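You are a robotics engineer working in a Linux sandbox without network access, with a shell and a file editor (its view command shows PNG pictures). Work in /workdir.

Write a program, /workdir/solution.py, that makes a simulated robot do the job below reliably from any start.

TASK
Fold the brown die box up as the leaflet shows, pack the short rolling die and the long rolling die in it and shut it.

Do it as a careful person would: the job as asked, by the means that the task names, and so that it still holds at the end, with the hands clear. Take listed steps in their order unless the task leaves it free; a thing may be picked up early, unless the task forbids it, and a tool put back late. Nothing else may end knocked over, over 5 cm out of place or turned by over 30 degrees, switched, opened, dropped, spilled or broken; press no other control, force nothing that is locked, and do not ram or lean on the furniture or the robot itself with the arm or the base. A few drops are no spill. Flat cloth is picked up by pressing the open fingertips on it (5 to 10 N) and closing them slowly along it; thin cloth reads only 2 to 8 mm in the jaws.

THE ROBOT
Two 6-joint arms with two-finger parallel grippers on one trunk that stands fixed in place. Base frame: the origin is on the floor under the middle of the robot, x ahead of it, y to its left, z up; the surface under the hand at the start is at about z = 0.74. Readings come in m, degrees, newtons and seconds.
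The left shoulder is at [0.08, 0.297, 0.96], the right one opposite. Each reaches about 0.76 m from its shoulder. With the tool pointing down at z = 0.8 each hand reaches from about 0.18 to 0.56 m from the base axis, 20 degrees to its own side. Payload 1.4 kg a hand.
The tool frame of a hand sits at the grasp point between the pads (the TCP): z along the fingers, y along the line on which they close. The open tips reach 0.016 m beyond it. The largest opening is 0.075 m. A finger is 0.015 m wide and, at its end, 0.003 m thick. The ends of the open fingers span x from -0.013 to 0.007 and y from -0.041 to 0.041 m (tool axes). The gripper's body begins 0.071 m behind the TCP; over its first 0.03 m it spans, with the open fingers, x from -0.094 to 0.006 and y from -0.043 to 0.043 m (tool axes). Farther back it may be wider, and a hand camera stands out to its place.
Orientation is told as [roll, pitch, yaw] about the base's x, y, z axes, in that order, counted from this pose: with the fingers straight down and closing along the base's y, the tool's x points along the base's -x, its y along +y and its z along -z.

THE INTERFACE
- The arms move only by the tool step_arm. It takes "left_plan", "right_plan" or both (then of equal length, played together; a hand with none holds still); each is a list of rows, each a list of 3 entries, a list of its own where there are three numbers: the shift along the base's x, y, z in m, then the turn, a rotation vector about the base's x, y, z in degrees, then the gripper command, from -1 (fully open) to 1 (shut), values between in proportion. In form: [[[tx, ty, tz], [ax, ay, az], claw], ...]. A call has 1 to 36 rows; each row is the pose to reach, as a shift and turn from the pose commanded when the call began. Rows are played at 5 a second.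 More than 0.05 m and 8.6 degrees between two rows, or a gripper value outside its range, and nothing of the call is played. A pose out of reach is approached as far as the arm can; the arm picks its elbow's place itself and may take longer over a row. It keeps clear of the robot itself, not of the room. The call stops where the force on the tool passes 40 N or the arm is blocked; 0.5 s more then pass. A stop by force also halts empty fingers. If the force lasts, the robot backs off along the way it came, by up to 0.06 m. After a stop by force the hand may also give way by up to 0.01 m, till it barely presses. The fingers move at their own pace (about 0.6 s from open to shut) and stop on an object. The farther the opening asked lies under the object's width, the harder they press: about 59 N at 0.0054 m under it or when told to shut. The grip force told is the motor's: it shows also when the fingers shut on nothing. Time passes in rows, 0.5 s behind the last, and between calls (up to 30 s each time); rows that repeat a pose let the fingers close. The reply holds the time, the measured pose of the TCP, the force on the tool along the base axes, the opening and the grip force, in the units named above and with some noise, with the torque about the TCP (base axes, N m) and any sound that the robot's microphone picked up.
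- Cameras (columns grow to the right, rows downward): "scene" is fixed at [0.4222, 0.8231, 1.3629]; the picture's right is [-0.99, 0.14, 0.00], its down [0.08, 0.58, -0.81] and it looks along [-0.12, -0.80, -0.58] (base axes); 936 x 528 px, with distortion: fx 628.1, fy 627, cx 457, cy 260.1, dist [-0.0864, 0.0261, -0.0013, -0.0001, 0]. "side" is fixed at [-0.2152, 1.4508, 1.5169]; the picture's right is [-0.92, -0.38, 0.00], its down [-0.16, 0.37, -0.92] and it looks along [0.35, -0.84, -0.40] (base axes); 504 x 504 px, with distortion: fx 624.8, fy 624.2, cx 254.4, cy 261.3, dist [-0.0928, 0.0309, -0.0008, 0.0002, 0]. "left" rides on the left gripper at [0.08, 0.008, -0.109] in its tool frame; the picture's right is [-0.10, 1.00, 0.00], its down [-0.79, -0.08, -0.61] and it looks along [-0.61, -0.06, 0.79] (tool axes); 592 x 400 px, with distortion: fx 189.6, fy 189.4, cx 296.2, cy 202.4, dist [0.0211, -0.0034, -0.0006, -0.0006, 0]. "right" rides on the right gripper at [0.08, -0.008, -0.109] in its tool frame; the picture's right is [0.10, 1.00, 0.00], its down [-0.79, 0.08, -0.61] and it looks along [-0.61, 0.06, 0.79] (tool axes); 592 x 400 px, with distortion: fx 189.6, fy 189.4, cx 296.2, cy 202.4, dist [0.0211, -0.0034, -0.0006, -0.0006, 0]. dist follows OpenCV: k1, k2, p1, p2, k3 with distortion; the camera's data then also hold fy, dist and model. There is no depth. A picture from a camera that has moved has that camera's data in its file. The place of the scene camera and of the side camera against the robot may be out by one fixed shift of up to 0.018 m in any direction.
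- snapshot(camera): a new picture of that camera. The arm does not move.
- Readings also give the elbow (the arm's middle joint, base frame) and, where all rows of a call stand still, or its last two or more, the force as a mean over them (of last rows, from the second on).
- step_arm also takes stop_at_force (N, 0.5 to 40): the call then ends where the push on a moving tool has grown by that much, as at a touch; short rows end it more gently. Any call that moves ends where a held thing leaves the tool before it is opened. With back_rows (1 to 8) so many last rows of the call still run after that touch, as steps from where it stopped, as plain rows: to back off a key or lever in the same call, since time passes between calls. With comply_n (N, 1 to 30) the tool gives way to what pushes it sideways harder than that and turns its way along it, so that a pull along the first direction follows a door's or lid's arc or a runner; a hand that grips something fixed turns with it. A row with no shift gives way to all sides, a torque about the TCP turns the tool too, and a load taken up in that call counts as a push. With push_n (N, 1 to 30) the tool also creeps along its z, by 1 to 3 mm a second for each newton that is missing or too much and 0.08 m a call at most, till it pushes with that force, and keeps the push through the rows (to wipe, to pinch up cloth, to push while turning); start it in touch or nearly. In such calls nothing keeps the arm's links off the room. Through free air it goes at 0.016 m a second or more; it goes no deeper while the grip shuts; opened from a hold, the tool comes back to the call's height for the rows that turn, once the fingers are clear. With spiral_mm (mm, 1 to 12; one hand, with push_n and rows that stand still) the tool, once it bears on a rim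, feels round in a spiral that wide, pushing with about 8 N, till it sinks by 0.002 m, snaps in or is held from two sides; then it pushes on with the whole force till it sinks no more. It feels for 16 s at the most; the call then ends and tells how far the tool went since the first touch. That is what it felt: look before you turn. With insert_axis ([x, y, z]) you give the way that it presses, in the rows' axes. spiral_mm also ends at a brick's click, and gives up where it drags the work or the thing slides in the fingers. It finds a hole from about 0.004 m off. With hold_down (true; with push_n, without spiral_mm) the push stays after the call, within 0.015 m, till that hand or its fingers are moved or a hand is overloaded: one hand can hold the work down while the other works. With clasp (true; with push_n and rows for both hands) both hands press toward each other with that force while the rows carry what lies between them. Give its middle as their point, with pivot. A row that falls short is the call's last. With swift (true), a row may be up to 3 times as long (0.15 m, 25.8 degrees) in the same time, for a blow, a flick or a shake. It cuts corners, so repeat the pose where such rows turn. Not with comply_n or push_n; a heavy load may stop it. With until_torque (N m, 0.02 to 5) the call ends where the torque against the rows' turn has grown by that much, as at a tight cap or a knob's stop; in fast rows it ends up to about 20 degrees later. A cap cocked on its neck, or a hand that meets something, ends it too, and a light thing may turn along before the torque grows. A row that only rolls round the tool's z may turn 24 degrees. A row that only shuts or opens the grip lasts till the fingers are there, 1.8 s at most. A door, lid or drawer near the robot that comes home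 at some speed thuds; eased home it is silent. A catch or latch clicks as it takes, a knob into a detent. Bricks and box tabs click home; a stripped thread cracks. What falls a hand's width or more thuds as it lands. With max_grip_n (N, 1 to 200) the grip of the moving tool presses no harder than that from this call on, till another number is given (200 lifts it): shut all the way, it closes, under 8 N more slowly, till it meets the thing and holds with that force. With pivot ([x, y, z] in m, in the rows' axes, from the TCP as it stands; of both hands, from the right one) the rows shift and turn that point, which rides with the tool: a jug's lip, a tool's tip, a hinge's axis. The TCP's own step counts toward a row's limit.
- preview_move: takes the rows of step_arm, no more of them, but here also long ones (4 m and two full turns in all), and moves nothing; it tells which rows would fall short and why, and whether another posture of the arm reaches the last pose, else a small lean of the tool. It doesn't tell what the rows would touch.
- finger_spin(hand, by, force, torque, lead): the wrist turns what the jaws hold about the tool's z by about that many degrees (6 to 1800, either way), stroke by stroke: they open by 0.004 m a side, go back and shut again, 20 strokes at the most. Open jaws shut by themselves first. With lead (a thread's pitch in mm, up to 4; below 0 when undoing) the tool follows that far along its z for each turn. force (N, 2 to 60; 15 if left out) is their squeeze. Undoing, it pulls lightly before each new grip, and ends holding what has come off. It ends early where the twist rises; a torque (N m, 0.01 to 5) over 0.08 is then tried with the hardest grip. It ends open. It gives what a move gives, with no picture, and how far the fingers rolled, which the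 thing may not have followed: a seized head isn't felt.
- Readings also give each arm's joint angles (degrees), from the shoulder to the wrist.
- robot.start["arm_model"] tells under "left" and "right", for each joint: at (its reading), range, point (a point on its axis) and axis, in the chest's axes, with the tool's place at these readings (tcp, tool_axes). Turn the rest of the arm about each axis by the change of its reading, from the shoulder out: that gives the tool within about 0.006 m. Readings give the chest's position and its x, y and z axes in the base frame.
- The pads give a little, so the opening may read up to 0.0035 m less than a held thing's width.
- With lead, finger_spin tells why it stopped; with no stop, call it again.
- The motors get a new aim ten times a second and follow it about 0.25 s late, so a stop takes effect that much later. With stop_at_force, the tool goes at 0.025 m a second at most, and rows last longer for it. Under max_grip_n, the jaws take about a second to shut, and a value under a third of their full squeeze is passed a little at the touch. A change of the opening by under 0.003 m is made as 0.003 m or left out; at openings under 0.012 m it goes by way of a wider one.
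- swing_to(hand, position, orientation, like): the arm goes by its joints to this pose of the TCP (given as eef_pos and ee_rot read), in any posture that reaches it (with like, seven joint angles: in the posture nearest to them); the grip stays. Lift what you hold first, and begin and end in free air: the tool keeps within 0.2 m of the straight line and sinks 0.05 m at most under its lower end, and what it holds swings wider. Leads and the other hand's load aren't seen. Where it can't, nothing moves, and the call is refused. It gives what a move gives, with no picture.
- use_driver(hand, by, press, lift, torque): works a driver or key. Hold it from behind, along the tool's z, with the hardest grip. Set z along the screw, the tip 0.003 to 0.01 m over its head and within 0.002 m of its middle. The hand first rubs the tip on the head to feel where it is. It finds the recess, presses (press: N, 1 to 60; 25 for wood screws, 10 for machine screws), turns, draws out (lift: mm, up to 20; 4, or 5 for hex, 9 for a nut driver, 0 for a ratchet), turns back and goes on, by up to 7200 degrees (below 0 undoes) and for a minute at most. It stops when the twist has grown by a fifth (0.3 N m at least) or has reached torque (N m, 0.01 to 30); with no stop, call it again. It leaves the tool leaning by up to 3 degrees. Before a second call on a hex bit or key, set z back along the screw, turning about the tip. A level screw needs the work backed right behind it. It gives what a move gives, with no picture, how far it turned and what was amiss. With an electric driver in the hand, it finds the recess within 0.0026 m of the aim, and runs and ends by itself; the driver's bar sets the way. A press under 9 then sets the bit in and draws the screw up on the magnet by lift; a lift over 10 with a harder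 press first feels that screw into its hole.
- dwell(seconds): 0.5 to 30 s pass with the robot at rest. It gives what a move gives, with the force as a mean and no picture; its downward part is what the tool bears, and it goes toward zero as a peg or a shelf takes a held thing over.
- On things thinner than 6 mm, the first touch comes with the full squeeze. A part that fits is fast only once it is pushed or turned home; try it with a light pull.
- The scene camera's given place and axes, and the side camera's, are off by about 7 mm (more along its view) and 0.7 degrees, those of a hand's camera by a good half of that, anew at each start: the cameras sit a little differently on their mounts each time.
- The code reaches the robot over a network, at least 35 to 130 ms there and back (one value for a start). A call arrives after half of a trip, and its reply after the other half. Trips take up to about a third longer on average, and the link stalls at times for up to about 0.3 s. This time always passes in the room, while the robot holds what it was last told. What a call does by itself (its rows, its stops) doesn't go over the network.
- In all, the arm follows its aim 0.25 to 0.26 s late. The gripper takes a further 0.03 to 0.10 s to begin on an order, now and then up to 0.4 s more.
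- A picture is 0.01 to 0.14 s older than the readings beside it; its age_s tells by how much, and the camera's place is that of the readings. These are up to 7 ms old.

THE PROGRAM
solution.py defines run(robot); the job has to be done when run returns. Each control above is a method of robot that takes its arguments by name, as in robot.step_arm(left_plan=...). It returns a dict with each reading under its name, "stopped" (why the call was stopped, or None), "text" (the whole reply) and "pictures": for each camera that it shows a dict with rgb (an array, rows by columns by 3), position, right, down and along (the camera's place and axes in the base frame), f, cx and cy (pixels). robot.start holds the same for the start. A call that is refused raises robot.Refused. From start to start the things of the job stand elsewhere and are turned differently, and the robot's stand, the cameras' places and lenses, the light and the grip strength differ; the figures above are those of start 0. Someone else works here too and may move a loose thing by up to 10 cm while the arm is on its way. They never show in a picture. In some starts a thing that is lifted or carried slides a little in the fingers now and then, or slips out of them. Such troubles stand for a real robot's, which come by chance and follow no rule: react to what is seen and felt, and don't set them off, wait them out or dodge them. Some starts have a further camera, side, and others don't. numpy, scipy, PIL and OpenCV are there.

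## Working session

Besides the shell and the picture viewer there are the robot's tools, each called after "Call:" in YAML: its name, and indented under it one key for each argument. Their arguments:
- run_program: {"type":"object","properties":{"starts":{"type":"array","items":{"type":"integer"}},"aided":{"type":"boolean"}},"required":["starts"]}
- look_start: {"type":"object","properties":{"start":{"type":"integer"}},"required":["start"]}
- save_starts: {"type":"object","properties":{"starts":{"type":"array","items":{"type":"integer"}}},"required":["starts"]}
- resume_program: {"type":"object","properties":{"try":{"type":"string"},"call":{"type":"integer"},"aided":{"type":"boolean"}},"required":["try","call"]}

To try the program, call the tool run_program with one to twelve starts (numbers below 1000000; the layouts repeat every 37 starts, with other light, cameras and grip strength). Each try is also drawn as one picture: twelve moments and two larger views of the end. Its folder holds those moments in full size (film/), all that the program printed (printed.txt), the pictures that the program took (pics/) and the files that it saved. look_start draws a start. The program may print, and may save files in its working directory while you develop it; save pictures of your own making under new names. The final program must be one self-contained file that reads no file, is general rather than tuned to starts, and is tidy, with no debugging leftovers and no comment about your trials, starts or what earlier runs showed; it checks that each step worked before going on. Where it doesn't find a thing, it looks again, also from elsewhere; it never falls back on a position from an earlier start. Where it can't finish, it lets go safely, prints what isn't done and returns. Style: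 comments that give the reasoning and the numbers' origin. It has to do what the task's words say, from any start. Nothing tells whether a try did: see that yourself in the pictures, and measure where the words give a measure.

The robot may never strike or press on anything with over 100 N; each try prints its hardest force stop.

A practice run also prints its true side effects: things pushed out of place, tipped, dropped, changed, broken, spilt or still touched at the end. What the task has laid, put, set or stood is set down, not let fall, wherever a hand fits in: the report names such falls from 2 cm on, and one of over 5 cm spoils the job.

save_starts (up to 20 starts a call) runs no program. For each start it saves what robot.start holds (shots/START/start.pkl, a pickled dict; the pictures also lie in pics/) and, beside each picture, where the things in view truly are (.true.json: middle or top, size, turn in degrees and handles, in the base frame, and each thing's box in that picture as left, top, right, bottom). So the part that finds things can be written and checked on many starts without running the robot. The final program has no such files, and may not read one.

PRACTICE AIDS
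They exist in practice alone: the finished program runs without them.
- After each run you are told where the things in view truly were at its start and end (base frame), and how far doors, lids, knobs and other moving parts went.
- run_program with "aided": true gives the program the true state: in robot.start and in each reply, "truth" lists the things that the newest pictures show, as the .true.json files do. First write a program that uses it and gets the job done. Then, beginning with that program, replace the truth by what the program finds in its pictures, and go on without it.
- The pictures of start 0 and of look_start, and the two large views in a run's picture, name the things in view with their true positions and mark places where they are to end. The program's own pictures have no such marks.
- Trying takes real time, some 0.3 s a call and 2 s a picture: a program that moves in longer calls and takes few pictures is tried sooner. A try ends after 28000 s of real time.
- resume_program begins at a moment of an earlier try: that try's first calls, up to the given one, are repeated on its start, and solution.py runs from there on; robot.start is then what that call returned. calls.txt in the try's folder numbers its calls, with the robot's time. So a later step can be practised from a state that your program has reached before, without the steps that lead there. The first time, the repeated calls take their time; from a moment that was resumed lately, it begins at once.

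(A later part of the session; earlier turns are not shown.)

```bash
cd /workdir; cat src/70_fold.py src/80_job.py
```

```text
# ------------------------------------------------------------------- folding

# A crease springs back to about 0.6 of the angle that it is held at, and takes some 2.5 s to set. So a panel
# that is to stand at 90 degrees is folded to about 150 and held there. A wall's crease resists with 0.2 N m.

class Folding(Preparing):
    """The leaflet's steps. Most are worked in the bench's y-z plane, where `spoke` gives a panel's way."""

    def fold_side(self, arm):
        k, holder = arm.side, self.other(arm)
        name = SIDES[int(k * cos(self.box.state["yaw"]) < 0)]

        def hold():
            return self.pressing(0, -30 * k, 25 * k)

        def edge(angle, r, inward=0.0, lift=0.0, gap=32):
            """The outer finger's pad against the side's cut edge."""
            return self.bench.aim(vec(0, k * HALF_V, 0) + r * spoke(k, angle), rpy(-12 * k), gap, k,
                                  lift * spoke(k, angle + 90) - inward * spoke(k, angle))

        def behind(angle, tilt, push=0.0, r=43):
            """Shut fingertips on the side's outer face."""
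            point = vec(0, k * (HALF_V + 4 * sin(angle)), CARD / 2 - 2 * cos(angle)) + r * spoke(k, angle)
            return self.bench.aim(point, rpy(-tilt * k), force=push * spoke(k, angle + 90))

        self.approach(lambda: [(holder, up(hold(), 80)), (arm, up(edge(0, WALL + 12, gap=OPEN), 80))], bent=SIDES)
        self.press(holder, hold())
        r, held = WALL - 1, holder.aim
        for _ in range(4):
            if self.angle(name) > 14:
                break
            # No finger gets under card that lies flat. But a pad that is pressed against the edge with 10 N lifts
            # it by friction. The tip first feels for the table, so that it meets the edge at its full height.
            # If the edge slips off, it stays raised a little, and that gives the next go a better hold.
            self.move((arm, up(edge(0, r + 13), 20)))
            self.move((arm, edge(0, r + 12), edge(0, r + 12, 1, -4), edge(0, r, 3.5, -3), edge(0, r, 10, -2)),
                      (holder, held._replace(force=held.force + self.bench.R @ vec(0, 4.5 * k, 0))), step=4)
            self.move((arm, *[edge(a, r, np.interp(a, [25, 45], [10, 6.5]), min(4, 0.21 * a))
                              for a in np.linspace(0, 45, 14)[1:]]), step=8)
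            self.wait(3)
            self.move((arm, edge(34, r, 2), up(edge(0, r + 13), 30), up(edge(0, r + 17, gap=0), 33)), (holder, held), step=6)
            self.note({name: 22})
            self.look(arm, bent=[name])
        expect(self.angle(name) > 14, "the %s does not come off the table" % name)
        # The side stops at 142 degrees, where its ears meet the front and back walls.
        self.move((arm, up(behind(5, 40, r=68), 25)))
        self.move((arm, behind(5, 40, r=66), behind(5, 40),
                   *[behind(a, np.interp(a, [30, 90], [40, 25]), np.interp(a, [10, 40], [0, 3.5]))
                     for a in range(8, 149, 7)]), step=6)
        self.wait(8)
        self.move((arm, *[behind(a, 25, np.interp(a, [89, 148], [0, 3])) for a in np.linspace(143, 67, 8)],
                   up(behind(59, 25, r=55), 40)), step=8)
        self.note({name: 83})
        self.release()
        self.look(arm, holder, bent=[name])
        expect(self.angle(name) > 74, "the %s stands at only %.0f degrees" % (name, self.angle(name)))

    def swivel(self):
        """Turn the tray by one of its sides, so that the front wall lies under the right hand."""
        for _ in range(3):
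            swing = wrap(BENCH.yaw - self.box.state["yaw"])
            if apart(self.box.frame, BENCH) < 20 and abs(swing) < 8:
                return
            arm = self.right if swing > 20 else self.left
            self.release()
            self.withdraw(self.other(arm))
            self.clamp_side(arm)
            self.carry(BENCH)
            self.release()
            self.look(arm, bent=SIDES)
        raise Trouble("the tray does not get to the bench")

    def hold_tray(self):
        """The left hand presses the tray down, leaning away from the front wall."""
        def hold(y):
            return self.pressing(-20, y, -25)

        if self.holder is None:
            self.approach(lambda: [(self.left, up(hold(60), 110))], bent=SIDES)
            self.move((self.left, up(hold(25), 70)))
            self.press(self.left, hold(25))

    def fold_ears(self, arm):
        """The right hand folds the front ears, the left one the back ears."""
        k, end = arm.side, "front" if arm is self.right else "back"
        ears = {1: "right %s ear" % end, -1: "left %s ear" % end}     # the far one and the near one

        def view():
            return [(arm, self.bench.aim((0, 90 * k, 120), rpy(0, -30, -90 * k), OPEN))]

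        if arm is self.right:
            self.swivel()
            self.withdraw(*[arm] * (self.holder is None))
            self.hold_tray()
        else:
            self.clamp_front()
            self.carry(STANDS["ears"])
        self.approach(view, bent=[*ears.values()])
        for far, name in ears.items():
            if self.angle(name) < 72:
                self.fold_ear(arm, far)
                self.note({name: 86})
        self.approach(view, bent=[*ears.values()])
        expect(min(map(self.angle, ears.values())) > 72, "a %s ear is not folded in" % end)

    def fold_ear(self, arm, far):
        """One finger sweeps the ear round its upright crease. It starts low, with its tip leading, or it would tip
        the side over and jam the ear on the wall below. Toward the end the other finger backs the side."""
        k = arm.side
        foot = self.bench.at((far * HALF_V, k * WALL, CARD / 2), rot("y", far * (90 - self.angle(SIDES[int(far > 0)]))))

        def at(angle, push=0.0, above=0):
            along, outward = vec(-far * sin(angle), k * cos(angle), 0), vec(far * cos(angle), k * sin(angle), 0)
            r, height, tilt = (np.interp(angle, [40, 70], ends) for ends in ((42, 36), (15, 28), (9, 0)))
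            point = r * along + 1.5 * outward + vec(far * np.interp(angle, [70, 110], [6, 0]), 5.4 * k, height + above)
            return foot.aim(point, rot("y", far * tilt) @ rpy(0, -40, -90 * k),
                            np.interp(angle, [40, 70, 95, 125], [0, 50, 50, 1.5 - far * point[0]]), -k * far,
                            -push * outward * vec(np.interp(angle, [95, 125], [1, 0]), 1, 0))

        self.travel((arm, at(-25, above=60)), height=75)
        self.move((arm, at(-25), *[at(a, np.interp(a, [0, 20, 90], [0, 3, 2])) for a in np.linspace(-15, 152, 24)]), step=6)
        self.wait(6)
        self.move((arm, *[at(a) for a in np.linspace(142, 70, 8)], *[up(drawn(at(70), 8), h) for h in (0, 45)]), step=8)

    FOOT = vec(-5, -HALF_U, CARD / 2)   # of the front wall, on the bench

    def on_inner(self, front, curl, r):
        """A point on the inner wall's outer face, with the front wall raised and the two creases at its top
        curled by so much together. The first of them takes most of the curl."""
        return (self.FOOT + WALL * spoke(-1, front) + 6.8 * spoke(-1, front + min(0.85 * curl, 90))
                + r * spoke(-1, front + curl) + CARD / 2 * spoke(-1, front + curl - 90))

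    def outer_pad(self, point, tilt, gap, force=(0, 0, 0)):
        return self.bench.aim(point, rpy(tilt), gap, -1, force)

    def look_at_front(self):
        self.look(self.right, self.left, bent=[("front", "top"), "inner"])
        return self.angle("front"), self.angle("top") + self.angle("inner")

    def curl_front(self):
        """Break in the creases at the top of the front wall while it still lies on the table. Once it stands,
        a push on a straight inner wall would only bend the front wall over."""
        arm, under = self.right, self.FOOT + vec(0, -95, 2.5)
        self.swivel()
        self.release()
        self.travel((arm, up(self.outer_pad(under - vec(0, 45, 0), 58, 45), 40)))
        # The left hand tips the tray about the flap's end, so that a finger gets under the inner wall.
        self.clamp_side(self.left)
        level, frame = self.left.aim, self.box.frame
        self.move((self.left, swung(level, frame.world((256, 0, 0)), 3.5 * frame.R[:, 1])),
                  (arm, self.outer_pad(under - vec(0, 35, 0), 58, 45)), step=8)
        self.move((arm, self.outer_pad(under, 58, 45)), step=8)
        self.move((self.left, level), step=5)
        self.release()
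        self.note({"front": 5})
        self.hold_tray()

        def edge(front, curl, tilt, push):
            """The inner wall's edge rests 22 mm up the pad, so that it cannot slip off the tip."""
            return self.outer_pad(self.on_inner(front, curl, 49) + 22 * spoke(1, tilt - 90), tilt, 25,
                                  1.3 * spoke(-1, front + 90) - push * spoke(-1, front))

        self.move((arm, self.outer_pad(self.on_inner(7, 15, 26) - vec(0, 0, 4), 58, 25, (0, 1, 1))), step=8)
        self.move((arm, edge(15, 20, 45, 2), edge(22, 27, 30, 3.5), edge(22, 40, 18, 2.8)), step=5)
        self.move((arm, edge(20, 55, 8, 2.4), edge(15, 72, 0, 2.4)), step=5)
        self.move((arm, self.outer_pad(self.on_inner(8, 90, 30), 0, 25, (0, 4, -1)),
                   self.outer_pad(self.on_inner(0, 115, 30), 0, 25, (0, 4, -2))), step=5)
        self.wait(4)
        self.move((arm, self.outer_pad(self.on_inner(0, 85, 28), 5, 25, (0, 3, 0)), self.astride_inner(0, 68, 20)), step=6)
        self.note({"front": 2, "top": 58, "inner": 10})

    def astride_inner(self, front, curl, gap=0):
        point = self.on_inner(front, curl, 27) - CARD / 2 * spoke(-1, front + curl - 90)
        return self.bench.aim(point, rpy(90 - front - curl), gap)

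    def raise_front(self):
        """Raise the front wall against the ears, roll the inner wall over them and pinch its tabs into their slots."""
        arm = self.right
        self.clamp(arm, self.astride_inner(0, 68, 20), step=10)
        # By the inner wall it is lifted far enough to stay off the table; then a finger goes under it.
        self.move((arm, *[self.astride_inner(a, 68 - 0.4 * a) for a in np.linspace(5, 45, 8)]), step=6)
        self.wait(3)
        self.move((arm, self.astride_inner(35, 58), self.astride_inner(27, 64), self.astride_inner(27, 64, 45),
                   self.outer_pad(self.FOOT + 75 * spoke(-1, 30), 20, 50),
                   self.outer_pad(self.FOOT + 66 * spoke(-1, 8), 40, 45)), step=8)
        self.move((arm, *[self.outer_pad(self.FOOT + 44 * spoke(-1, a) + 2 * spoke(-1, a - 90),
                                         np.interp(a, [30, 88], [40, 35]), np.interp(a, [20, 50], [40, 68]),
                                         np.interp(a, [10, 35], [0, 4]) * spoke(-1, a + 90))
                          for a in np.linspace(5, 87, 14)]), step=6)

        def roll(curl):
            """The inner finger draws the inner wall down while the outer one stays on the front wall."""
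            point, tilt = self.on_inner(89, curl, 38), np.interp(curl, [60, 90, 120], [38, 15, 0])
            force = 0, np.interp(curl, [60, 100], [3, 1.5]), -np.interp(curl, [55, 70, 120, 180], [0, 4, 4, 1])
            return self.bench.aim(point, rpy(tilt), (point[1] + HALF_U + 2) / cos(tilt), 1, force)

        def pinch(height, gap, lift=0.0, push=0.0):
            return self.outer_pad(self.FOOT + vec(0, -2, height), 0, gap, (0, push, lift))

        self.move((arm, *[roll(curl) for curl in np.linspace(55, 140, 16)]), step=5)
        # The tabs find their slots when the wall is pinched near its foot and not pressed down.
        self.heard = ""
        self.move((arm, pinch(14.5, 34, -4, 1.5), pinch(8.5, 24, -6), pinch(3.5, 22, -9), pinch(5.5, 22),
                   pinch(6.5, 14, 1), pinch(6.5, 0, 1), pinch(6.5, 0, 1)), step=4)
        self.wait(1)
        self.move((arm, pinch(6.5, 14), pinch(6.5, 14), pinch(6.5, 30), pinch(78, 30)), step=8)
        self.note({"front": 90, "top": 84, "inner": 96, "left front ear": 90, "right front ear": 90,
                   "left side": 89, "right side": 89})
        expect(self.heard.count("click") >= 2, "the tabs have not clicked home")

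    def behind_back(self, angle, r, push=0.0):
        """Shut fingertips on the outside of the back wall, or of what hangs on it."""
        point = vec(-5, HALF_U, CARD / 2) + r * spoke(1, angle) + 3 * spoke(1, angle - 90)
        return self.bench.aim(point, rpy(-56), force=push * spoke(1, angle + 90))

    def raise_back(self):
        """The back wall stands up against its ears, and springs half way back. Only a push near its foot
        bends its own crease rather than the lid's."""
        arm, at = self.left, self.behind_back
        self.clamp_front()
        self.carry(STANDS["back"])
        self.approach(lambda: [(arm, up(at(3, 235), 60))], height=self.overhead(), bent=[("back", "lid")])
        if self.angle("back") < 8:
            # The right hand tips the box, so that a finger gets under the flap.
            level = self.right.aim
            self.move((self.right, swung(level, self.bench.world((0, -58, 0)), 7 * self.bench.R[:, 0])), (arm, at(3, 225)), step=6)
            self.move((arm, at(3, 178), at(14, 175)), step=10)
            self.move((self.right, level), (arm, *[at(a, r, 200 / r) for a, r in (
                (25, 175), (35, 175), (45, 165), (55, 140), (65, 95), (70, 45), (80, 45), (90, 45))]), step=12)
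        else:
            self.move((arm, at(8, 200), at(8, 110), at(12, 62), at(25, 47, 2), at(45, 45, 4),
                       *[at(a, 45, 5) for a in (55, 65, 75, 82, 88)]), step=10)
        self.wait(7)
        self.move((arm, at(75, 45, 3), at(55, 45), at(30, 60), at(20, 120), at(25, 230)), step=14)
        self.note({"back": 44, "lid": 16})
        self.look(arm, bent=[("back", "lid")])
        expect(self.angle("back") > 32, "the back wall stands at only %.0f degrees" % self.angle("back"))

    def fold_wing(self, side):
        """The left hand clamps the wing from the flap's end and rolls it over."""
        arm, k, name = self.left, SIDE[side], side + " wing"

        def at(angle, gap=0, out=0, low=0.0, w=0):
            """`low` straightens the lid, so that the wrist can roll far enough."""
            box = self.box.but({name: angle, "back": np.interp(low, [0, 1], [self.angle("back"), 42]),
                                "lid": np.interp(low, [0, 1], [self.angle("lid"), 6])})
            return drawn(box.grip(name, (174, 97 * k, w), 180 + 20 * k, k, gap), out)

        self.clamp_front()
        self.carry(STANDS[name])
        self.approach(lambda: [(arm, at(32, 55, 55, w=-10))], height=200, bent=[("back", "lid"), name])
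        start = max(32, self.angle(name))
        self.move((arm, at(start, 55, 55, w=-10), at(start, 55, w=-10)), step=12)
        self.clamp(arm, at(start))
        # At 154 degrees the finger is wedged between wing and lid. A wing has to end at 87 or more to get
        # past the box's side, so it is given the time to set fully.
        self.move((arm, *[at(a, low=(a - start) / 50) for a in np.linspace(start + 8, 154, 11)]), step=10)
        self.wait(13)
        self.check_grip(arm)
        self.move((arm, *[at(a, low=(a - 92) / 62) for a in np.linspace(144, 92, 5)], at(92, 30), at(92, 30, 70)), step=10)
        self.note({name: 90})
        self.look(arm, bent=[name])
        expect(self.angle(name) > 78, "the %s stands at only %.0f degrees" % (name, self.angle(name)))

    def fold_flap(self):
        """The left hand clamps the flap by its end. To roll it over, the wrist needs the lid brought low."""
        arm = self.left

        def at(back, lid, flap, gap=0, out=0):
            return self.box.but({"back": back, "lid": lid, "flap": flap}).grip("flap", (232 + out, 0, 0), 180, -1, gap)

        def angles():
            return self.angle("back"), self.angle("lid"), self.angle("flap")

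        self.clamp_front()
        self.carry(STANDS["flap"])
        self.approach(lambda: [(arm, at(*angles(), OPEN, 60))], height=220, bent=[("back", "lid"), "flap"])
        back, lid, flap = angles()
        self.clamp(arm, at(back, lid, flap, 40, 60), at(back, lid, flap, 40))
        self.move((arm, *[at(np.interp(t, [0, 0.77], [back, 2]), np.interp(t, [0, 0.77], [lid, 12]),
                             flap + t * (110 - flap)) for t in np.linspace(0.1, 1, 10)]), step=10)
        self.wait(5)
        self.check_grip(arm)
        self.move((arm, at(16, 16, 64), at(16, 16, 64, 30), at(16, 16, 64, 30, 50)), step=10)
        self.note({"back": 16, "lid": 16, "flap": 64})
        self.look(arm, bent=[("back", "lid"), "flap"])
        expect(self.angle("flap") > 48, "the flap stands at only %.0f degrees" % self.angle("flap"))
# --------------------------------------------------------- packing, shutting

class Job(Folding):

    def pack(self, index):
        """Lay a die in the box, along the front wall: the short one at the back, the long one at the front,
        with room for the fingers beside them and for the wings and the flap to come in."""
        die, (u, v) = self.dies[index], ((22, 25), (-19, -12))[index]
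        if self.holder is not None:
            self.carry(BENCH)
            self.release()
        arm, lean = self.pick(die)

        def at(height):
            # The die weighs about 2.5 N.
            return self.bench.aim((-v, u, height), rpy(0, -lean), force=(0, 0, 2.5 * (height > 10)))

        self.approach(lambda: [(arm, at(90))], height=self.overhead() if arm.aim.p[1] > -100 else 90)
        self.check_grip(arm, Die.WIDTH + 0.5)
        self.move((arm, at(70), at(16)), step=8)
        self.lay(arm, at(CARD + 6))
        die.state = die.at(self.box.frame.sub(u, v, 90)).state
        self.packed.append(index)

    def shut(self):
        """The left hand brings the lid down; the right one first backs the box, then tucks the flap in."""
        pusher, helper = self.left, self.right
        self.withdraw(pusher)
        self.approach(lambda: [(helper, self.bench.aim((0, -90, 110), rpy(20), OPEN))], bent=[("back", "lid"), "flap"])
        bench = self.bench

        def hinge(back):
            return vec(0, HALF_U, CARD / 2) + WALL * spoke(1, back)

        def on_lid(back, lid, push=0.0, off=0.0, ahead=0.0):
            """Shut fingertips on the lid's outside, 62 mm from its hinge."""
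            angle = back + lid
            return bench.aim(hinge(back) + 62 * spoke(1, angle) + (3.5 + off) * spoke(1, angle - 90),
                             rpy(-np.interp(angle, [35, 90, 145, 180], [62, 55, 52, 42])),
                             force=push * spoke(1, angle + 90) + ahead * spoke(1, angle))

        def lid_to(lid, most, ahead):
            return pusher, on_lid(89.5, lid, ahead=ahead), bench.R @ spoke(1, 180 + lid), 2, most

        def on_flap(flap, off=0.0, down=0.0):
            """Shut fingertips against the flap's tip, with the lid at 55 degrees."""
            point = hinge(90) + 102.8 * spoke(1, 145) + 44 * spoke(1, 145 + flap) - vec(0, 5 + off, 10)
            return bench.aim(point, rpy(np.interp(flap, [70, 110], [0, 15])), force=(0, 0, -down))

        def backing(off=0.0, push=0.0):
            return bench.aim((0, -HALF_U - 4.5 - off, 44), rpy(35), force=(0, push, 0))

        back, lid, flap = self.angle("back"), self.angle("lid"), self.angle("flap")
        near = on_lid(back, lid, off=12)
        self.travel((helper, backing(15)), height=90)
        self.travel((pusher, near._replace(p=near.p + bench.R @ vec(0, 70, 0))), height=120)
        self.move((pusher, near), (helper, backing()), step=10)
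        self.move((pusher, on_lid(back, lid), on_lid(back + 8, lid + 5, 2), on_lid(72, lid + 12, 2.3)), step=6)
        self.move((pusher, on_lid(82, lid + 15, 2.4), on_lid(88, 35, 2.6, 1)), (helper, backing(0, 1)), step=6)
        self.move((pusher, on_lid(89, 45, 2.6, 1)), step=6)
        # At 55 degrees the wings are inside the sides and the flap's tip is still above the front wall.
        expect(self.strive(lid_to(55, 8, 1))[0] < 5, "a wing catches on the box's side")
        self.wait(3)
        before = on_flap(flap, 15)
        self.move((helper, backing(10), backing()._replace(p=before.p + bench.R @ vec(0, -10, -15)), before, on_flap(flap)), step=10)
        for angle in 75, 90, 102, 112:
            self.strive(lid_to(55, 12, 3), (helper, on_flap(angle, down=np.interp(angle, [75, 100], [2, 0])), bench.R[:, 1], 2, 9))
        for angle in 62, 68, 73:
            short = self.strive(lid_to(angle, 20, 3))[0]
        expect(short < 5, "the flap catches on the front wall")
        loose = up(helper.aim, 0)
        self.move((helper, *[loose._replace(p=loose.p + bench.R @ step) for step in (vec(0, -15, 3), vec(0, -70, 30))]),
                  (pusher, on_lid(90, 74, 4, ahead=1)), step=8)
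        for angle in 82, 90:
            self.strive(lid_to(angle, 14, 0))
        self.wait(12)
        self.move((pusher, on_lid(90, 90), on_lid(90, 90, off=90)), step=8)
        self.wait(8)
        self.note({"back": 89, "lid": 90, "flap": 89})
        self.look(helper, pusher, bent=[("back", "lid"), "flap"])
        expect(self.angle("back") + self.angle("lid") > 172, "the lid does not stay shut")

    def steps(self):
        return [("find the blank and the dies", self.take_stock),
                ("move the short die aside", partial(self.clear_away, 0)),
                ("move the long die aside", partial(self.clear_away, 1)),
                ("lay the blank straight", self.straighten),
                ("fold up the first side", partial(self.fold_side, self.left)),
                ("fold up the second side", partial(self.fold_side, self.right)),
                ("fold in the front ears", partial(self.fold_ears, self.right)),
                ("crease the inner wall", self.curl_front),
                ("raise and lock the front wall", self.raise_front),
                ("fold in the back ears", partial(self.fold_ears, self.left)),
                ("raise the back wall", self.raise_back),
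                ("fold the left wing", partial(self.fold_wing, "left")),
                ("fold the right wing", partial(self.fold_wing, "right")),
                ("fold the flap", self.fold_flap),
                ("stand the lid up", self.raise_back),
                ("pack the short die", partial(self.pack, 0)),
                ("pack the long die", partial(self.pack, 1)),
                ("shut the lid", self.shut),
                ("clear the hands", partial(self.withdraw, *self.arms))]

    def work(self, steps):
        """Each step gets four tries; gives the steps that are left undone."""
        for i, (what, step) in enumerate(steps):
            for _ in range(4):
                try:
                    step()
                    break
                except Trouble as trouble:
                    print("Could not %s: %s." % (what, trouble))
                    self.back_off()
            else:
                return [what for what, _ in steps[i:]]
        return []


def run(robot):
    job = Job(robot)
    undone = job.work(job.steps())
    print("Not done: " + ", ".join(undone) + "." if undone else "The box is folded, packed and shut.")
```

```bash
cd /workdir; cat src/dev.py mk.py last.sh lib.py mont.py; ls runs | tail -12
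```

```text
# ---- development layer
import pickle,sys,re,time,zlib,builtins
LOG=open('log.txt','w')
def log(*a): builtins.print(*[np.round(x,1).tolist() if isinstance(x,(np.ndarray,float)) else x for x in a],file=LOG,flush=True)
def print(*a): log('!!',*a); builtins.print(*a)
SH={'left side':'Ls','right side':'Rs','left front ear':'Lf','right front ear':'Rf','left back ear':'Lb','right back ear':'Rb','front wall':'F','wall top':'T','inner wall':'I','back wall':'B','lid':'Lid','left lid wing':'Lw','right lid wing':'Rw','lid flap':'Fl'}
MINE={k.replace('lid ','').replace(' wall','').replace('wall ',''):v for k,v in SH.items()}
def dump(job):
    P=lambda a: tuple(a) if isinstance(a,Aim) else a
    return pickle.dumps(dict(arms=[{k:P(v) for k,v in a.__dict__.items()} for a in job.arms],scene=job.eyes.scene,box=job.box and job.box.state,
        holder=job.holder and job.holder.name,packed=job.packed,dies=[d.state for d in job.dies],free=None if job.free is None else zlib.compress(job.free.tobytes()),
        place=job.place and (*job.place.p[:2],job.place.yaw),sightings=[(s.arm and s.arm.name,*s[1:]) for s in job.eyes.sightings],places=job.eyes.places,extra={k:v for k,v in job.__dict__.items() if k in('locked','lidded')}))
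def caller():
    f=sys._getframe(2); names=[]
    while f:
        if f.f_code.co_name not in('call','send','play','move','wait','take','<listcomp>','strive','work','go','run','traced','timed','<module>','look','approach','step','wrapped'): names.append(f.f_code.co_name+':'+str(f.f_lineno-f.f_code.co_firstlineno))
        if f.f_code.co_name=='work': break
        f=f.f_back
    return names[0] if names else '?'
class Link:
    """logs every call"""
    def __init__(s,r): s.r=r; s.start=r.start; s.n=0; s.th={}; s.job=None; s.step=None; s.prev={}; s.note(r.start); s.Refused=r.Refused; s.out=open('rec.pkl','wb'); s.dry=type(r).__name__=='Fake'; s.last=None
    def note(s,r):
        for t in r.get('truth',[]): s.th[t['name']]=t
        s.fresh={t['name'] for t in r.get('truth',[])}
    def ang(s,k): return s.th['brown die box '+{v:k for k,v in SH.items()}[k]]['now']
    def box(s):
        b=s.th['brown die box']; return Box(b['centre'][0]*1000,b['centre'][1]*1000,b['yaw']+90).but({m:s.ang(v) for m,v in MINE.items() if 'brown die box '+{v:k for k,v in SH.items()}[v] in s.th})
    def state(s,full=False):
        if 'brown die box' not in s.th: return ''
        b=s.th['brown die box']; now={v:(round(s.ang(v)),) for k,v in SH.items() if 'brown die box '+k in s.th}
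        now['@']=(*np.round(np.array(b['centre'])*1000-[0,0,741]),wrap(b['yaw']+90),b['tilt'])
        for k in('short','long'):
            d=s.th.get(k+' rolling die')
            if d: now[k]=(*np.round(np.array(d['centre'])*1000-[0,0,748]),(d['yaw']+90)%180-90,d['tilt'])
        ch={k:v for k,v in now.items() if full or abs(np.array(v)-s.prev.get(k,0)).max()>1.6}; s.prev.update(ch)
        return ' '.join(k+'='+','.join('%d'%round(x) for x in v) for k,v in ch.items())
    def errors(s,B):
        if 'brown die box' not in s.th: return ' '.join('%s=%.0f'%(MINE.get(k,k),v) for k,v in B.state.items() if abs(v)>3)
        T=s.box().state; return ' '.join('%s%+.0f'%(MINE.get(k,k),wrap(B.state[k]-T[k])) for k in B.state if abs(wrap(B.state[k]-T[k]))>(2.5 if k in('x','y','yaw') else 4.5))
    def flush(s):
        if s.last: s.last['job']=dump(s.job); s.last['step']=s.step; pickle.dump(s.last,s.out); s.out.flush(); s.last=None
    def __getattr__(s,name):
        def call(**k):
            s.flush(); tag=caller()
            r=getattr(s.r,name)(**k); s.n+=1; s.note(r); b=s.job
            e=dict(n=s.n,name=name,tag=tag,th=dict(s.th),fresh=s.fresh,r={k:v for k,v in r.items() if k not in('pictures','text','truth')})
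            if name=='snapshot': e['cam']=k['camera']; e['pic']={**r['pictures'][k['camera']],'rgb':None}
            elif name!='preview_move':
                o=[]
                for a in b.arms:
                    a.read(r)
                    if a.name+'_plan' in k:
                        d=np.round(a.where().p-a.aim.p)
                        if abs(d).max()>3.5 and len(k[a.name+'_plan'])<36: o.append('%s%d,%d,%d'%(a.name[0],*d))
                        if .7<a.gap<72 and abs(a.gap-a.aim.gap)>1.5 and len(k[a.name+'_plan'])<36: o.append('g%.1f'%a.gap)
                x=[l[:130] for l in r['text'].split('\n') if l and not re.match('(left|right)(_| joints)|chest|t:|truth|stops so',l)]
                log(s.n,tag,*o,s.state(),*x)
            s.last=e
            return r
        return call
def setup(robot):
    L=Link(robot)
    if STATE: L.start={**robot.start,'pictures':pickle.loads(STATE)[3]}
    for p in L.start['pictures'].values(): p.setdefault('rgb',np.zeros((9,9,3)))
    j=L.job=Job(L); first=0
    if STATE:
        L.n,th,d,_,first=pickle.loads(STATE); L.th={**th,**L.th}; d=pickle.loads(d); A={a.name:a for a in j.arms}
        for a,e in zip(j.arms,d['arms']): a.__dict__.update(e); a.aim=Aim(*a.aim); a.rest=Aim(*a.rest)
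        j.eyes.scene=d['scene']; j.box=Box(0,0,0).but(d['box']); j.holder=A.get(d['holder']); j.packed=d['packed']; j.dies=[Die(0,0,0,0).but(v) for v in d['dies']]
        j.free=np.frombuffer(zlib.decompress(d['free']),np.uint8).reshape(GRID.shape[:2]); j.place=Frame(*d['place']); j.eyes.places=d['places']; j.eyes.sightings=[Sighting(A.get(s[0]),*s[1:]) for s in d['sightings']]; j.__dict__.update(d['extra'])
    else: pickle.dump({c:{k:v for k,v in p.items() if k!='rgb'} for c,p in robot.start['pictures'].items()},open('cams.pkl','wb'))
    return L,j,first
_play=Robot.play
def play(s,rows,**k): s.link.flush(); _play(s,rows,**k)
Robot.play=play
_fit=fit; FITS=[]
def fit(*a,**k): r=_fit(*a,**k); FITS.append(r); return r
_look=Handling.look
def look(s,*a,**k):
    try: return _look(s,*a,**k)
    finally:
        if FITS: log('   look %d %.2f'%(FITS[-1].points,FITS[-1].share),s.link.errors(s.box),*[x.name[0]+str(x.nudge.round().astype(int).tolist()).replace(' ','') for x in a if abs(x.nudge).max()>2])
Handling.look=look
_survey=Preparing.survey
def survey(s,views):
    n=len(FITS)
    try: return _survey(s,views)
    finally: log('   survey',*['%d/%.2f'%(f.points,f.share) for f in FITS[n:]],s.link.errors(s.box),*[len(a.tip_errors) for a in s.arms])
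Preparing.survey=survey
_follow=Preparing.follow
def follow(s,die,arm):
    r=_follow(s,die,arm); log('   die',die_error(s.link,die)); return r
Preparing.follow=follow
def die_error(L,die):
    T=[t for n,t in L.th.items() if 'rolling' in n]
    if not T: return die.frame.p[:2].round().tolist()
    t=min(T,key=lambda t:np.linalg.norm(np.array(t['centre'][:2])*1000-die.frame.p[:2]))
    return '%s %+d,%+d %+d L%d'%(t['name'][:5],*(die.frame.p[:2]-np.array(t['centre'][:2])*1000).round(),(die.state['yaw']-t['yaw']+90)%180-90,die.state['length'])
class Stop(Exception): pass
def run(robot):
    L,j,first=setup(robot); fails=[0]
    if L.dry: robot.patch(globals(),L,j)
    def wrapped(i,what,f):
        def step():
            L.step=i; L.flush(); L.step=None; log('#',i,what,'t=%d'%j.reply['t'])
            try: f()
            except Trouble as e:
                fails[0]+=1
                if fails[0]>FAILS: log('!! STOP',e); L.snapshot(camera='scene'); raise Stop(e)
                raise
            if i==0: log('   dies',*[die_error(L,d) for d in j.dies],'place',j.place.p[:2],j.place.yaw)
        return what,step
    try:
        u=j.work([wrapped(i,*s) for i,s in enumerate(j.steps())][first:LAST+1]); L.step=None if u else LAST+1; log('END',u,L.state(True))
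    except Stop: pass
    finally: L.flush()
SPLIT={}; SNAP={}
_send=Robot.send
def send(s,poses,options):
    tag=caller_of(); n=SPLIT.get(tag,SPLIT.get(tag.split(':')[0],36)); N=len(next(iter(poses.values())))
    for i in range(0,N,n):
        _send(s,{a:r[i:i+n] for a,r in poses.items()},options)
        if n<36:
            log('      at',*[(a.name[0],s.bench.local(a.where().p).round().astype(int).tolist(),round(a.gap)) for a in poses])
            for c in SNAP.get(tag,()): s.link.snapshot(camera=c)
def caller_of(): return caller()
Robot.send=send
"""python3 mk.py [last=N] [fails=N] [RUN_startN STEP] [extra.py] | final"""
import sys,pickle,glob,re,os
def recs(r):
    d=sorted(glob.glob('/workdir/runs/%s*'%(r if '_' in r else '%03d_'%int(r))))[0]; f=open(d+'/rec.pkl','rb'); o=[]
    try:
        while 1: o.append(pickle.load(f))
    except EOFError: return d,o
if __name__=='__main__':
    opt=dict(last=99,fails=2); opt.update({a.split('=')[0]:int(a.split('=')[1]) for a in sys.argv[1:] if '=' in a})
    extra=[a for a in sys.argv[1:] if a.endswith('.py')]; pos=[a for a in sys.argv[1:] if '=' not in a and not a.endswith('.py')]
    core='\n\n'.join(open(f).read() for f in sorted(glob.glob('src/[0-9]*.py'))); st=None
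    if pos==['final']: open('solution.py','w').write(core); sys.exit()
    if pos:
        d,rec=recs(pos[0]); r=[r for r in rec if r['step']==int(pos[1])][0]
        cams=pickle.load(open(sorted(glob.glob('runs/*_start'+d.split('start')[1]+'/cams.pkl'))[-1],'rb'))
        st=pickle.dumps((r['n'],r['th'],r['job'],cams,int(pos[1]))); print(d,'call',r['n'],r['tag'],r['name'])
    open('solution.py','w').write('STATE=%r; LAST=%d; FAILS=%d\n'%(st,opt['last'],opt['fails'])+core+''.join('\n\n'+open(f).read() for f in ['src/dev.py']+extra))
# sh last.sh RUNGLOB [first-step [last-step]]
for R in $(ls -d runs/$1*); do echo "== $R"; awk -v a=${2:-0} -v b=${3:-99} '/^# /{s=$2} s>=a&&s<=b' $R/log.txt | grep -v '^[0-9]* [^ ]* *$' | grep -v '^[0-9]* \(travel\|withdraw\):[0-9]* [-lr0-9, ]*$' | cut -c1-170; grep -A40 Traceback $R/printed.txt | tail -4; done
import glob,pickle,sys
exec(''.join(open(f).read()+'\n' for f in sorted(glob.glob('/workdir/src/[0-9]*.py'))))
SH={'left side':'Ls','right side':'Rs','left front ear':'Lf','right front ear':'Rf','left back ear':'Lb','right back ear':'Rb','front wall':'F','wall top':'T','inner wall':'I','back wall':'B','lid':'Lid','left lid wing':'Lw','right lid wing':'Rw','lid flap':'Fl'}
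MINE={k:k.replace('lid ','').replace(' wall','').replace('wall ','') for k in SH}
import mk
def recs(r):
    d,o=mk.recs(r)
    for e in o:
        if 'pic' in e:
            f=glob.glob(d+'/pics/*_%s.png'%e['cam']); k=[x for x in o if x.get('cam')==e['cam']].index(e) if 0 else [x['n'] for x in o if x.get('cam')==e['cam']].index(e['n'])
            f=[x for x in sorted(f) if '/000_' not in x]; f=f[len(f)-sum(x.get('cam')==e['cam'] for x in o):]
            e['file']=f[k]; e['pic']['rgb']=cv2.imread(f[k])[...,::-1].copy()
    return o
def truebox(th):
    b=th['brown die box']; B=Box(b['centre'][0]*1000,b['centre'][1]*1000,b['yaw']+90)
    return B.but({m:th['brown die box '+k]['now'] for k,m in MINE.items() if 'brown die box '+k in th})
def draw(data,P,thing,S=2,reach=2):
    im=cv2.resize(data['rgb'][...,::-1].copy(),None,fx=S,fy=S,interpolation=cv2.INTER_CUBIC)
    w,_=P.outline(thing)
    for x in P.project(w@np.vstack(thing.solids())): cv2.circle(im,tuple(((x+.5)*S-.5).round().astype(int).tolist()),1,(0,0,255),-1)
    for x in P.edges(thing,reach)[2]: cv2.circle(im,tuple(((x+.5)*S-.5).round().astype(int).tolist()),1,(255,255,0),-1)
    return im
import sys,cv2,numpy as np
# usage: mont.py out cols scale file[:x0,y0,x1,y1] ...
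out,cols,sc=sys.argv[1],int(sys.argv[2]),float(sys.argv[3]); ims=[]
for a in sys.argv[4:]:
    f,*c=a.split(':'); im=cv2.imread(f)
    if c: x0,y0,x1,y1=map(int,c[0].split(',')); im=im[y0:y1,x0:x1]
    im=cv2.resize(im,None,fx=sc,fy=sc,interpolation=cv2.INTER_CUBIC if sc>1 else cv2.INTER_AREA)
    cv2.putText(im,f.split('/')[-1][:-4],(4,14),0,.5,(0,255,255),1); ims.append(im)
h=max(i.shape[0] for i in ims);w=max(i.shape[1] for i in ims)
W=np.zeros((h*((len(ims)+cols-1)//cols),w*cols,3),'u1')
for k,i in enumerate(ims): W[k//cols*h:k//cols*h+i.shape[0],k%cols*w:k%cols*w+i.shape[1]]=i
cv2.imwrite(out,W)
033_start22
034_start22
035_start22
036_start22
037_start22
038_start22
039_start22
040_start0
040_start13
040_start18
040_start9
041_start9
```

```bash
cd /workdir; python3 mk.py fails=1; timeout 500 python3 dry.py 0 2>&1 | tail -12
```

```text
0 T727 129 fold_ear:15 c19 m42 finger/body@2 | 203 <lambda>:0 c17 m40 finger/finger@1 | 204 <lambda>:0 c13 m41 finger/finger@1 | 205 <lambda>:0 c9 m43 finger/finger@1 | 206 <lambda>:0 c8 m46 finger/finger@0
```

Call:
run_program:
  starts: [0,13,18,9]
  aided: true

```text
start 0: the program ran to its end; ended at 358 s after 165 calls; force stops 1, the hardest at 40 N; side effects: die box is still touched; picture: runs/042_start0/film.png
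truly, at the start (base frame, m): brown die box middle [0.365, 0.113, 0.741], turned -54.0 degrees; short rolling die middle [0.38, 0.362, 0.748], turned 167.0 degrees; brown die box inside top [0.366, 0.114, 0.743], turned -54.0 degrees; long rolling die middle [0.387, -0.211, 0.748], turned 27.0 degrees; brown die box inner wall middle [0.249, 0.029, 0.741], turned to -0.0 degrees (shut 90.0, open 0.0); brown die box right front ear middle [0.358, -0.019, 0.741], turned to -0.0 degrees (shut 90.0, open 0.0); brown die box wall top middle [0.273, 0.047, 0.741], turned to -0.0 degrees (shut 90.0, open 0.0); brown die box left side middle [0.305, 0.197, 0.741], turned to -0.0 degrees (shut 90.0, open 0.0); brown die box left back ear middle [0.372, 0.245, 0.741], turned to 0.0 degrees (shut 90.0, open 0.0); brown die box front wall middle [0.297, 0.064, 0.741], turned to -0.0 degrees (shut 90.0, open 0.0); brown die box left front ear middle [0.238, 0.148, 0.741], turned to -0.0 degrees (shut 90.0, open 0.0); brown die box left lid wing middle [0.445, 0.283, 0.741], turned to 0.0 degrees (shut 90.0, open 0.0); brown die box right side middle [0.425, 0.029, 0.741], turned to -0.0 degrees (shut 90.0, open 0.0); brown die box back wall middle [0.432, 0.162, 0.741], turned to -0.0 degrees (shut 90.0, open 0.0); brown die box lid middle [0.496, 0.207, 0.741], turned to -0.0 degrees (shut 90.0, open 0.0); brown die box right back ear middle [0.492, 0.078, 0.741], turned to 0.0 degrees (shut 90.0, open 0.0)
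truly, at the end (base frame, m): brown die box middle [0.429, 0.016, 0.741], turned 11.0 degrees; short rolling die middle [0.341, 0.432, 0.748], turned 180.0 degrees; brown die box inside top [0.428, 0.018, 0.743], turned 11.0 degrees; long rolling die middle [0.341, -0.417, 0.748], turned 0.0 degrees; brown die box left side middle [0.35, 0.001, 0.768], turned to 81.7 degrees (shut 90.0, open 0.0); brown die box left back ear middle [0.333, 0.081, 0.768], turned to -0.9 degrees (shut 90.0, open 0.0); brown die box back wall middle [0.412, 0.098, 0.741], turned to 0.0 degrees (shut 90.0, open 0.0); brown die box left front ear middle [0.367, -0.08, 0.768], turned to 1.5 degrees (shut 90.0, open 0.0); brown die box right front ear middle [0.491, -0.026, 0.773], turned to 90.0 degrees (shut 90.0, open 0.0); brown die box front wall middle [0.445, -0.065, 0.742], turned to 0.0 degrees (shut 90.0, open 0.0); brown die box wall top middle [0.451, -0.095, 0.742], turned to -0.0 degrees (shut 90.0, open 0.0); brown die box inner wall middle [0.456, -0.124, 0.742], turned to -0.0 degrees (shut 90.0, open 0.0); brown die box left lid wing middle [0.308, 0.159, 0.742], turned to 0.2 degrees (shut 90.0, open 0.0); brown die box right side middle [0.508, 0.032, 0.768], turned to 79.4 degrees (shut 90.0, open 0.0); brown die box lid middle [0.397, 0.174, 0.742], turned to -0.0 degrees (shut 90.0, open 0.0); brown die box right back ear middle [0.493, 0.113, 0.767], turned to -1.2 degrees (shut 90.0, open 0.0)
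truly, parts that move: brown die box inner wall turns from 90 (shut) to 0 (open) degrees: -0 at the start, -0 to -0 on the way, -0 at the end; brown die box right front ear turns from 90 (shut) to 0 (open) degrees: -0 at the start, -10.4 to 153.1 on the way, 90 at the end; brown die box wall top turns from 90 (shut) to 0 (open) degrees: -0 at the start, -0 to -0 on the way, -0 at the end; brown die box left side turns from 90 (shut) to 0 (open) degrees: -0 at the start, -0 to 138.9 on the way, 81.7 at the end; brown die box left back ear turns from 90 (shut) to 0 (open) degrees: 0 at the start, -8.7 to 0.1 on the way, -0.9 at the end; brown die box front wall turns from 90 (shut) to 0 (open) degrees: -0 at the start, -0 to 0.3 on the way, 0 at the end; brown die box left front ear turns from 90 (shut) to 0 (open) degrees: -0 at the start, -8.7 to 1.5 on the way, 1.5 at the end; brown die box left lid wing turns from 90 (shut) to 0 (open) degrees: 0 at the start, 0 to 0.2 on the way, 0.2 at the end
Could not fold in the front ears: stopped in row 12 (right hand): the force on the tool passed its limit at 40 N (the readings are from after the stop); the commanded pose is now the measured one.

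start 13: the program ran to its end; ended at 452 s after 194 calls; force stops 0; side effects: none; picture: runs/042_start13/film.png
truly, at the start (base frame, m): brown die box middle [0.464, 0.046, 0.741], turned 87.0 degrees; short rolling die middle [0.33, 0.235, 0.748], turned -157.0 degrees; brown die box inside top [0.462, 0.046, 0.743], turned 87.0 degrees; long rolling die middle [0.48, -0.147, 0.748], turned -144.0 degrees; brown die box right lid wing middle [0.306, 0.146, 0.741], turned to 0.0 degrees (shut 90.0, open 0.0); brown die box lid middle [0.303, 0.056, 0.741], turned to -0.0 degrees (shut 90.0, open 0.0); brown die box right back ear middle [0.388, 0.154, 0.741], turned to 0.0 degrees (shut 90.0, open 0.0); brown die box lid flap middle [0.23, 0.06, 0.741], turned to -0.0 degrees (shut 90.0, open 0.0); brown die box back wall middle [0.381, 0.051, 0.741], turned to -0.0 degrees (shut 90.0, open 0.0); brown die box right side middle [0.47, 0.149, 0.741], turned to -0.0 degrees (shut 90.0, open 0.0); brown die box left lid wing middle [0.295, -0.035, 0.741], turned to 0.0 degrees (shut 90.0, open 0.0); brown die box left back ear middle [0.375, -0.052, 0.741], turned to 0.0 degrees (shut 90.0, open 0.0); brown die box left side middle [0.458, -0.057, 0.741], turned to -0.0 degrees (shut 90.0, open 0.0); brown die box right front ear middle [0.552, 0.144, 0.741], turned to -0.0 degrees (shut 90.0, open 0.0); brown die box front wall middle [0.547, 0.041, 0.741], turned to -0.0 degrees (shut 90.0, open 0.0); brown die box wall top middle [0.577, 0.039, 0.741], turned to -0.0 degrees (shut 90.0, open 0.0)
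truly, at the end (base frame, m): brown die box middle [0.393, 0.001, 0.741], turned -1.0 degrees; short rolling die middle [0.345, 0.43, 0.748], turned 179.0 degrees; brown die box inside top [0.393, 0.002, 0.743], turned -1.0 degrees; long rolling die middle [0.342, -0.413, 0.748], turned 180.0 degrees; brown die box wall top middle [0.39, -0.092, 0.784], turned to 17.1 degrees (shut 90.0, open 0.0); brown die box inner wall middle [0.39, -0.104, 0.812], turned to 1.4 degrees (shut 90.0, open 0.0); brown die box front wall middle [0.391, -0.074, 0.762], turned to 48.6 degrees (shut 90.0, open 0.0); brown die box left front ear middle [0.339, -0.052, 0.773], turned to 89.3 degrees (shut 90.0, open 0.0); brown die box right front ear middle [0.442, -0.054, 0.772], turned to 88.6 degrees (shut 90.0, open 0.0); brown die box left side middle [0.312, 0.002, 0.768], turned to 80.2 degrees (shut 90.0, open 0.0); brown die box right side middle [0.473, -0.001, 0.768], turned to 82.0 degrees (shut 90.0, open 0.0); brown die box back wall middle [0.394, 0.084, 0.741], turned to 0.0 degrees (shut 90.0, open 0.0); brown die box left back ear middle [0.313, 0.085, 0.768], turned to -0.9 degrees (shut 90.0, open 0.0); brown die box right back ear middle [0.475, 0.081, 0.768], turned to -1.0 degrees (shut 90.0, open 0.0); brown die box lid flap middle [0.398, 0.235, 0.742], turned to -0.0 degrees (shut 90.0, open 0.0); brown die box lid middle [0.396, 0.162, 0.742], turned to 0.0 degrees (shut 90.0, open 0.0)
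truly, parts that move: brown die box right lid wing turns from 90 (shut) to 0 (open) degrees: 0 at the start, 0 to 0 on the way, 0 at the end; brown die box lid turns from 90 (shut) to 0 (open) degrees: -0 at the start, -0.1 to 0.9 on the way, 0 at the end; brown die box right back ear turns from 90 (shut) to 0 (open) degrees: 0 at the start, -10.3 to 0.1 on the way, -1 at the end; brown die box lid flap turns from 90 (shut) to 0 (open) degrees: -0 at the start, -0 to -0 on the way, -0 at the end; brown die box back wall turns from 90 (shut) to 0 (open) degrees: -0 at the start, -0.4 to 1.2 on the way, 0 at the end; brown die box right side turns from 90 (shut) to 0 (open) degrees: -0 at the start, -0 to 139.7 on the way, 82 at the end; brown die box left lid wing turns from 90 (shut) to 0 (open) degrees: 0 at the start, 0 to 0.2 on the way, 0.2 at the end; brown die box left back ear turns from 90 (shut) to 0 (open) degrees: 0 at the start, -10.4 to 0.2 on the way, -0.9 at the end
Could not raise and lock the front wall: the tabs have not clicked home.

start 18: the program ran to its end; ended at 459 s after 190 calls; force stops 0; side effects: none; picture: runs/042_start18/film.png
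truly, at the start (base frame, m): brown die box middle [0.457, -0.092, 0.741], turned 22.0 degrees; short rolling die middle [0.527, 0.174, 0.748], turned -86.0 degrees; brown die box inside top [0.456, -0.091, 0.743], turned 22.0 degrees; long rolling die middle [0.488, -0.364, 0.748], turned -68.0 degrees; brown die box lid flap middle [0.369, 0.125, 0.741], turned to -0.0 degrees (shut 90.0, open 0.0); brown die box left front ear middle [0.393, -0.208, 0.741], turned to -0.0 degrees (shut 90.0, open 0.0); brown die box lid middle [0.396, 0.057, 0.741], turned to -0.0 degrees (shut 90.0, open 0.0); brown die box right lid wing middle [0.479, 0.094, 0.741], turned to 0.0 degrees (shut 90.0, open 0.0)
truly, at the end (base frame, m): brown die box middle [0.389, -0.001, 0.742], turned 1.0 degrees; short rolling die middle [0.346, 0.435, 0.748], turned 0.0 degrees; brown die box inside top [0.389, 0.0, 0.743], turned 1.0 degrees; long rolling die middle [0.488, -0.364, 0.748], turned -68.0 degrees; brown die box inner wall middle [0.391, -0.11, 0.81], turned to 5.8 degrees (shut 90.0, open 0.0); brown die box wall top middle [0.391, -0.096, 0.784], turned to 8.1 degrees (shut 90.0, open 0.0); brown die box front wall middle [0.39, -0.076, 0.761], turned to 47.9 degrees (shut 90.0, open 0.0); brown die box left front ear middle [0.337, -0.056, 0.773], turned to 88.1 degrees (shut 90.0, open 0.0); brown die box right front ear middle [0.442, -0.054, 0.773], turned to 89.0 degrees (shut 90.0, open 0.0); brown die box left side middle [0.307, -0.003, 0.768], turned to 78.5 degrees (shut 90.0, open 0.0); brown die box right side middle [0.47, 0.0, 0.768], turned to 79.6 degrees (shut 90.0, open 0.0); brown die box back wall middle [0.388, 0.082, 0.742], turned to -0.0 degrees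 (shut 90.0, open 0.0); brown die box left back ear middle [0.306, 0.08, 0.767], turned to -1.1 degrees (shut 90.0, open 0.0); brown die box right back ear middle [0.47, 0.082, 0.768], turned to -0.9 degrees (shut 90.0, open 0.0); brown die box lid flap middle [0.386, 0.233, 0.742], turned to 0.0 degrees (shut 90.0, open 0.0); brown die box lid middle [0.387, 0.16, 0.742], turned to -0.0 degrees (shut 90.0, open 0.0)
truly, parts that move: brown die box lid flap turns from 90 (shut) to 0 (open) degrees: -0 at the start, -0 to -0 on the way, 0 at the end; brown die box left front ear turns from 90 (shut) to 0 (open) degrees: -0 at the start, -9.2 to 150 on the way, 88.1 at the end; brown die box lid turns from 90 (shut) to 0 (open) degrees: -0 at the start, -0.4 to 0.7 on the way, -0 at the end; brown die box right lid wing turns from 90 (shut) to 0 (open) degrees: 0 at the start, 0 to 0.1 on the way, 0.1 at the end; brown die box left side turns from 90 (shut) to 0 (open) degrees: -0 at the start, -0 to 139.1 on the way, 78.5 at the end; brown die box inner wall turns from 90 (shut) to 0 (open) degrees: -0 at the start, -0.7 to 16.2 on the way, 5.8 at the end; brown die box wall top turns from 90 (shut) to 0 (open) degrees: -0 at the start, -0.8 to 13.1 on the way, 8.1 at the end; brown die box front wall turns from 90 (shut) to 0 (open) degrees: -0 at the start, -0 to 91.1 on the way, 47.9 at the end
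Could not raise and lock the front wall: the tabs have not clicked home.

start 9: the program ran to its end; ended at 439 s after 185 calls; force stops 0; side effects: none; picture: runs/042_start9/film.png
truly, at the start (base frame, m): brown die box middle [0.496, 0.068, 0.741], turned -57.0 degrees; short rolling die middle [0.251, 0.085, 0.748], turned -126.0 degrees; brown die box inside top [0.497, 0.069, 0.743], turned -57.0 degrees; long rolling die middle [0.301, -0.196, 0.748], turned 107.0 degrees; brown die box left front ear middle [0.37, 0.109, 0.741], turned to -0.0 degrees (shut 90.0, open 0.0); brown die box left side middle [0.439, 0.154, 0.741], turned to -0.0 degrees (shut 90.0, open 0.0); brown die box wall top middle [0.401, 0.006, 0.741], turned to -0.0 degrees (shut 90.0, open 0.0); brown die box inner wall middle [0.377, -0.01, 0.741], turned to -0.0 degrees (shut 90.0, open 0.0); brown die box front wall middle [0.426, 0.022, 0.741], turned to -0.0 degrees (shut 90.0, open 0.0); brown die box left back ear middle [0.508, 0.2, 0.741], turned to 0.0 degrees (shut 90.0, open 0.0); brown die box right front ear middle [0.484, -0.063, 0.741], turned to -0.0 degrees (shut 90.0, open 0.0); brown die box back wall middle [0.565, 0.114, 0.741], turned to -0.0 degrees (shut 90.0, open 0.0); brown die box right side middle [0.553, -0.018, 0.741], turned to -0.0 degrees (shut 90.0, open 0.0); brown die box left lid wing middle [0.583, 0.234, 0.741], turned to 0.0 degrees (shut 90.0, open 0.0); brown die box right back ear middle [0.621, 0.028, 0.741], turned to 0.0 degrees (shut 90.0, open 0.0); brown die box lid middle [0.631, 0.157, 0.741], turned to -0.0 degrees (shut 90.0, open 0.0)
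truly, at the end (base frame, m): brown die box middle [0.386, 0.008, 0.741], turned 0.0 degrees; short rolling die middle [0.342, 0.439, 0.748], turned 179.0 degrees; brown die box inside top [0.386, 0.009, 0.743], turned 0.0 degrees; long rolling die middle [0.337, -0.412, 0.748], turned -1.0 degrees; brown die box wall top middle [0.386, -0.087, 0.783], turned to 22.8 degrees (shut 90.0, open 0.0); brown die box inner wall middle [0.386, -0.097, 0.811], turned to 2.1 degrees (shut 90.0, open 0.0); brown die box front wall middle [0.386, -0.067, 0.761], turned to 46.1 degrees (shut 90.0, open 0.0); brown die box left front ear middle [0.334, -0.045, 0.773], turned to 90.9 degrees (shut 90.0, open 0.0); brown die box right front ear middle [0.437, -0.047, 0.772], turned to 87.4 degrees (shut 90.0, open 0.0); brown die box left side middle [0.305, 0.008, 0.768], turned to 79.8 degrees (shut 90.0, open 0.0); brown die box right side middle [0.466, 0.008, 0.768], turned to 82.3 degrees (shut 90.0, open 0.0); brown die box back wall middle [0.386, 0.091, 0.742], turned to 0.2 degrees (shut 90.0, open 0.0); brown die box left back ear middle [0.304, 0.09, 0.768], turned to -0.8 degrees (shut 90.0, open 0.0); brown die box right back ear middle [0.467, 0.09, 0.768], turned to -1.1 degrees (shut 90.0, open 0.0); brown die box lid flap middle [0.386, 0.242, 0.742], turned to -0.0 degrees (shut 90.0, open 0.0); brown die box lid middle [0.386, 0.169, 0.742], turned to -0.2 degrees (shut 90.0, open 0.0)
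truly, parts that move: brown die box left front ear turns from 90 (shut) to 0 (open) degrees: -0 at the start, -12.2 to 155.3 on the way, 90.9 at the end; brown die box left side turns from 90 (shut) to 0 (open) degrees: -0 at the start, -0 to 140.6 on the way, 79.8 at the end; brown die box wall top turns from 90 (shut) to 0 (open) degrees: -0 at the start, -0 to 42.8 on the way, 22.8 at the end; brown die box inner wall turns from 90 (shut) to 0 (open) degrees: -0 at the start, -0 to 14.5 on the way, 2.1 at the end; brown die box front wall turns from 90 (shut) to 0 (open) degrees: -0 at the start, -0 to 91 on the way, 46.1 at the end; brown die box left back ear turns from 90 (shut) to 0 (open) degrees: 0 at the start, -12.2 to 0.1 on the way, -0.8 at the end; brown die box right front ear turns from 90 (shut) to 0 (open) degrees: -0 at the start, -10.9 to 151.8 on the way, 87.4 at the end; brown die box back wall turns from 90 (shut) to 0 (open) degrees: -0 at the start, -0.3 to 0.9 on the way, 0.2 at the end
Could not raise and lock the front wall: the tabs have not clicked home.
```

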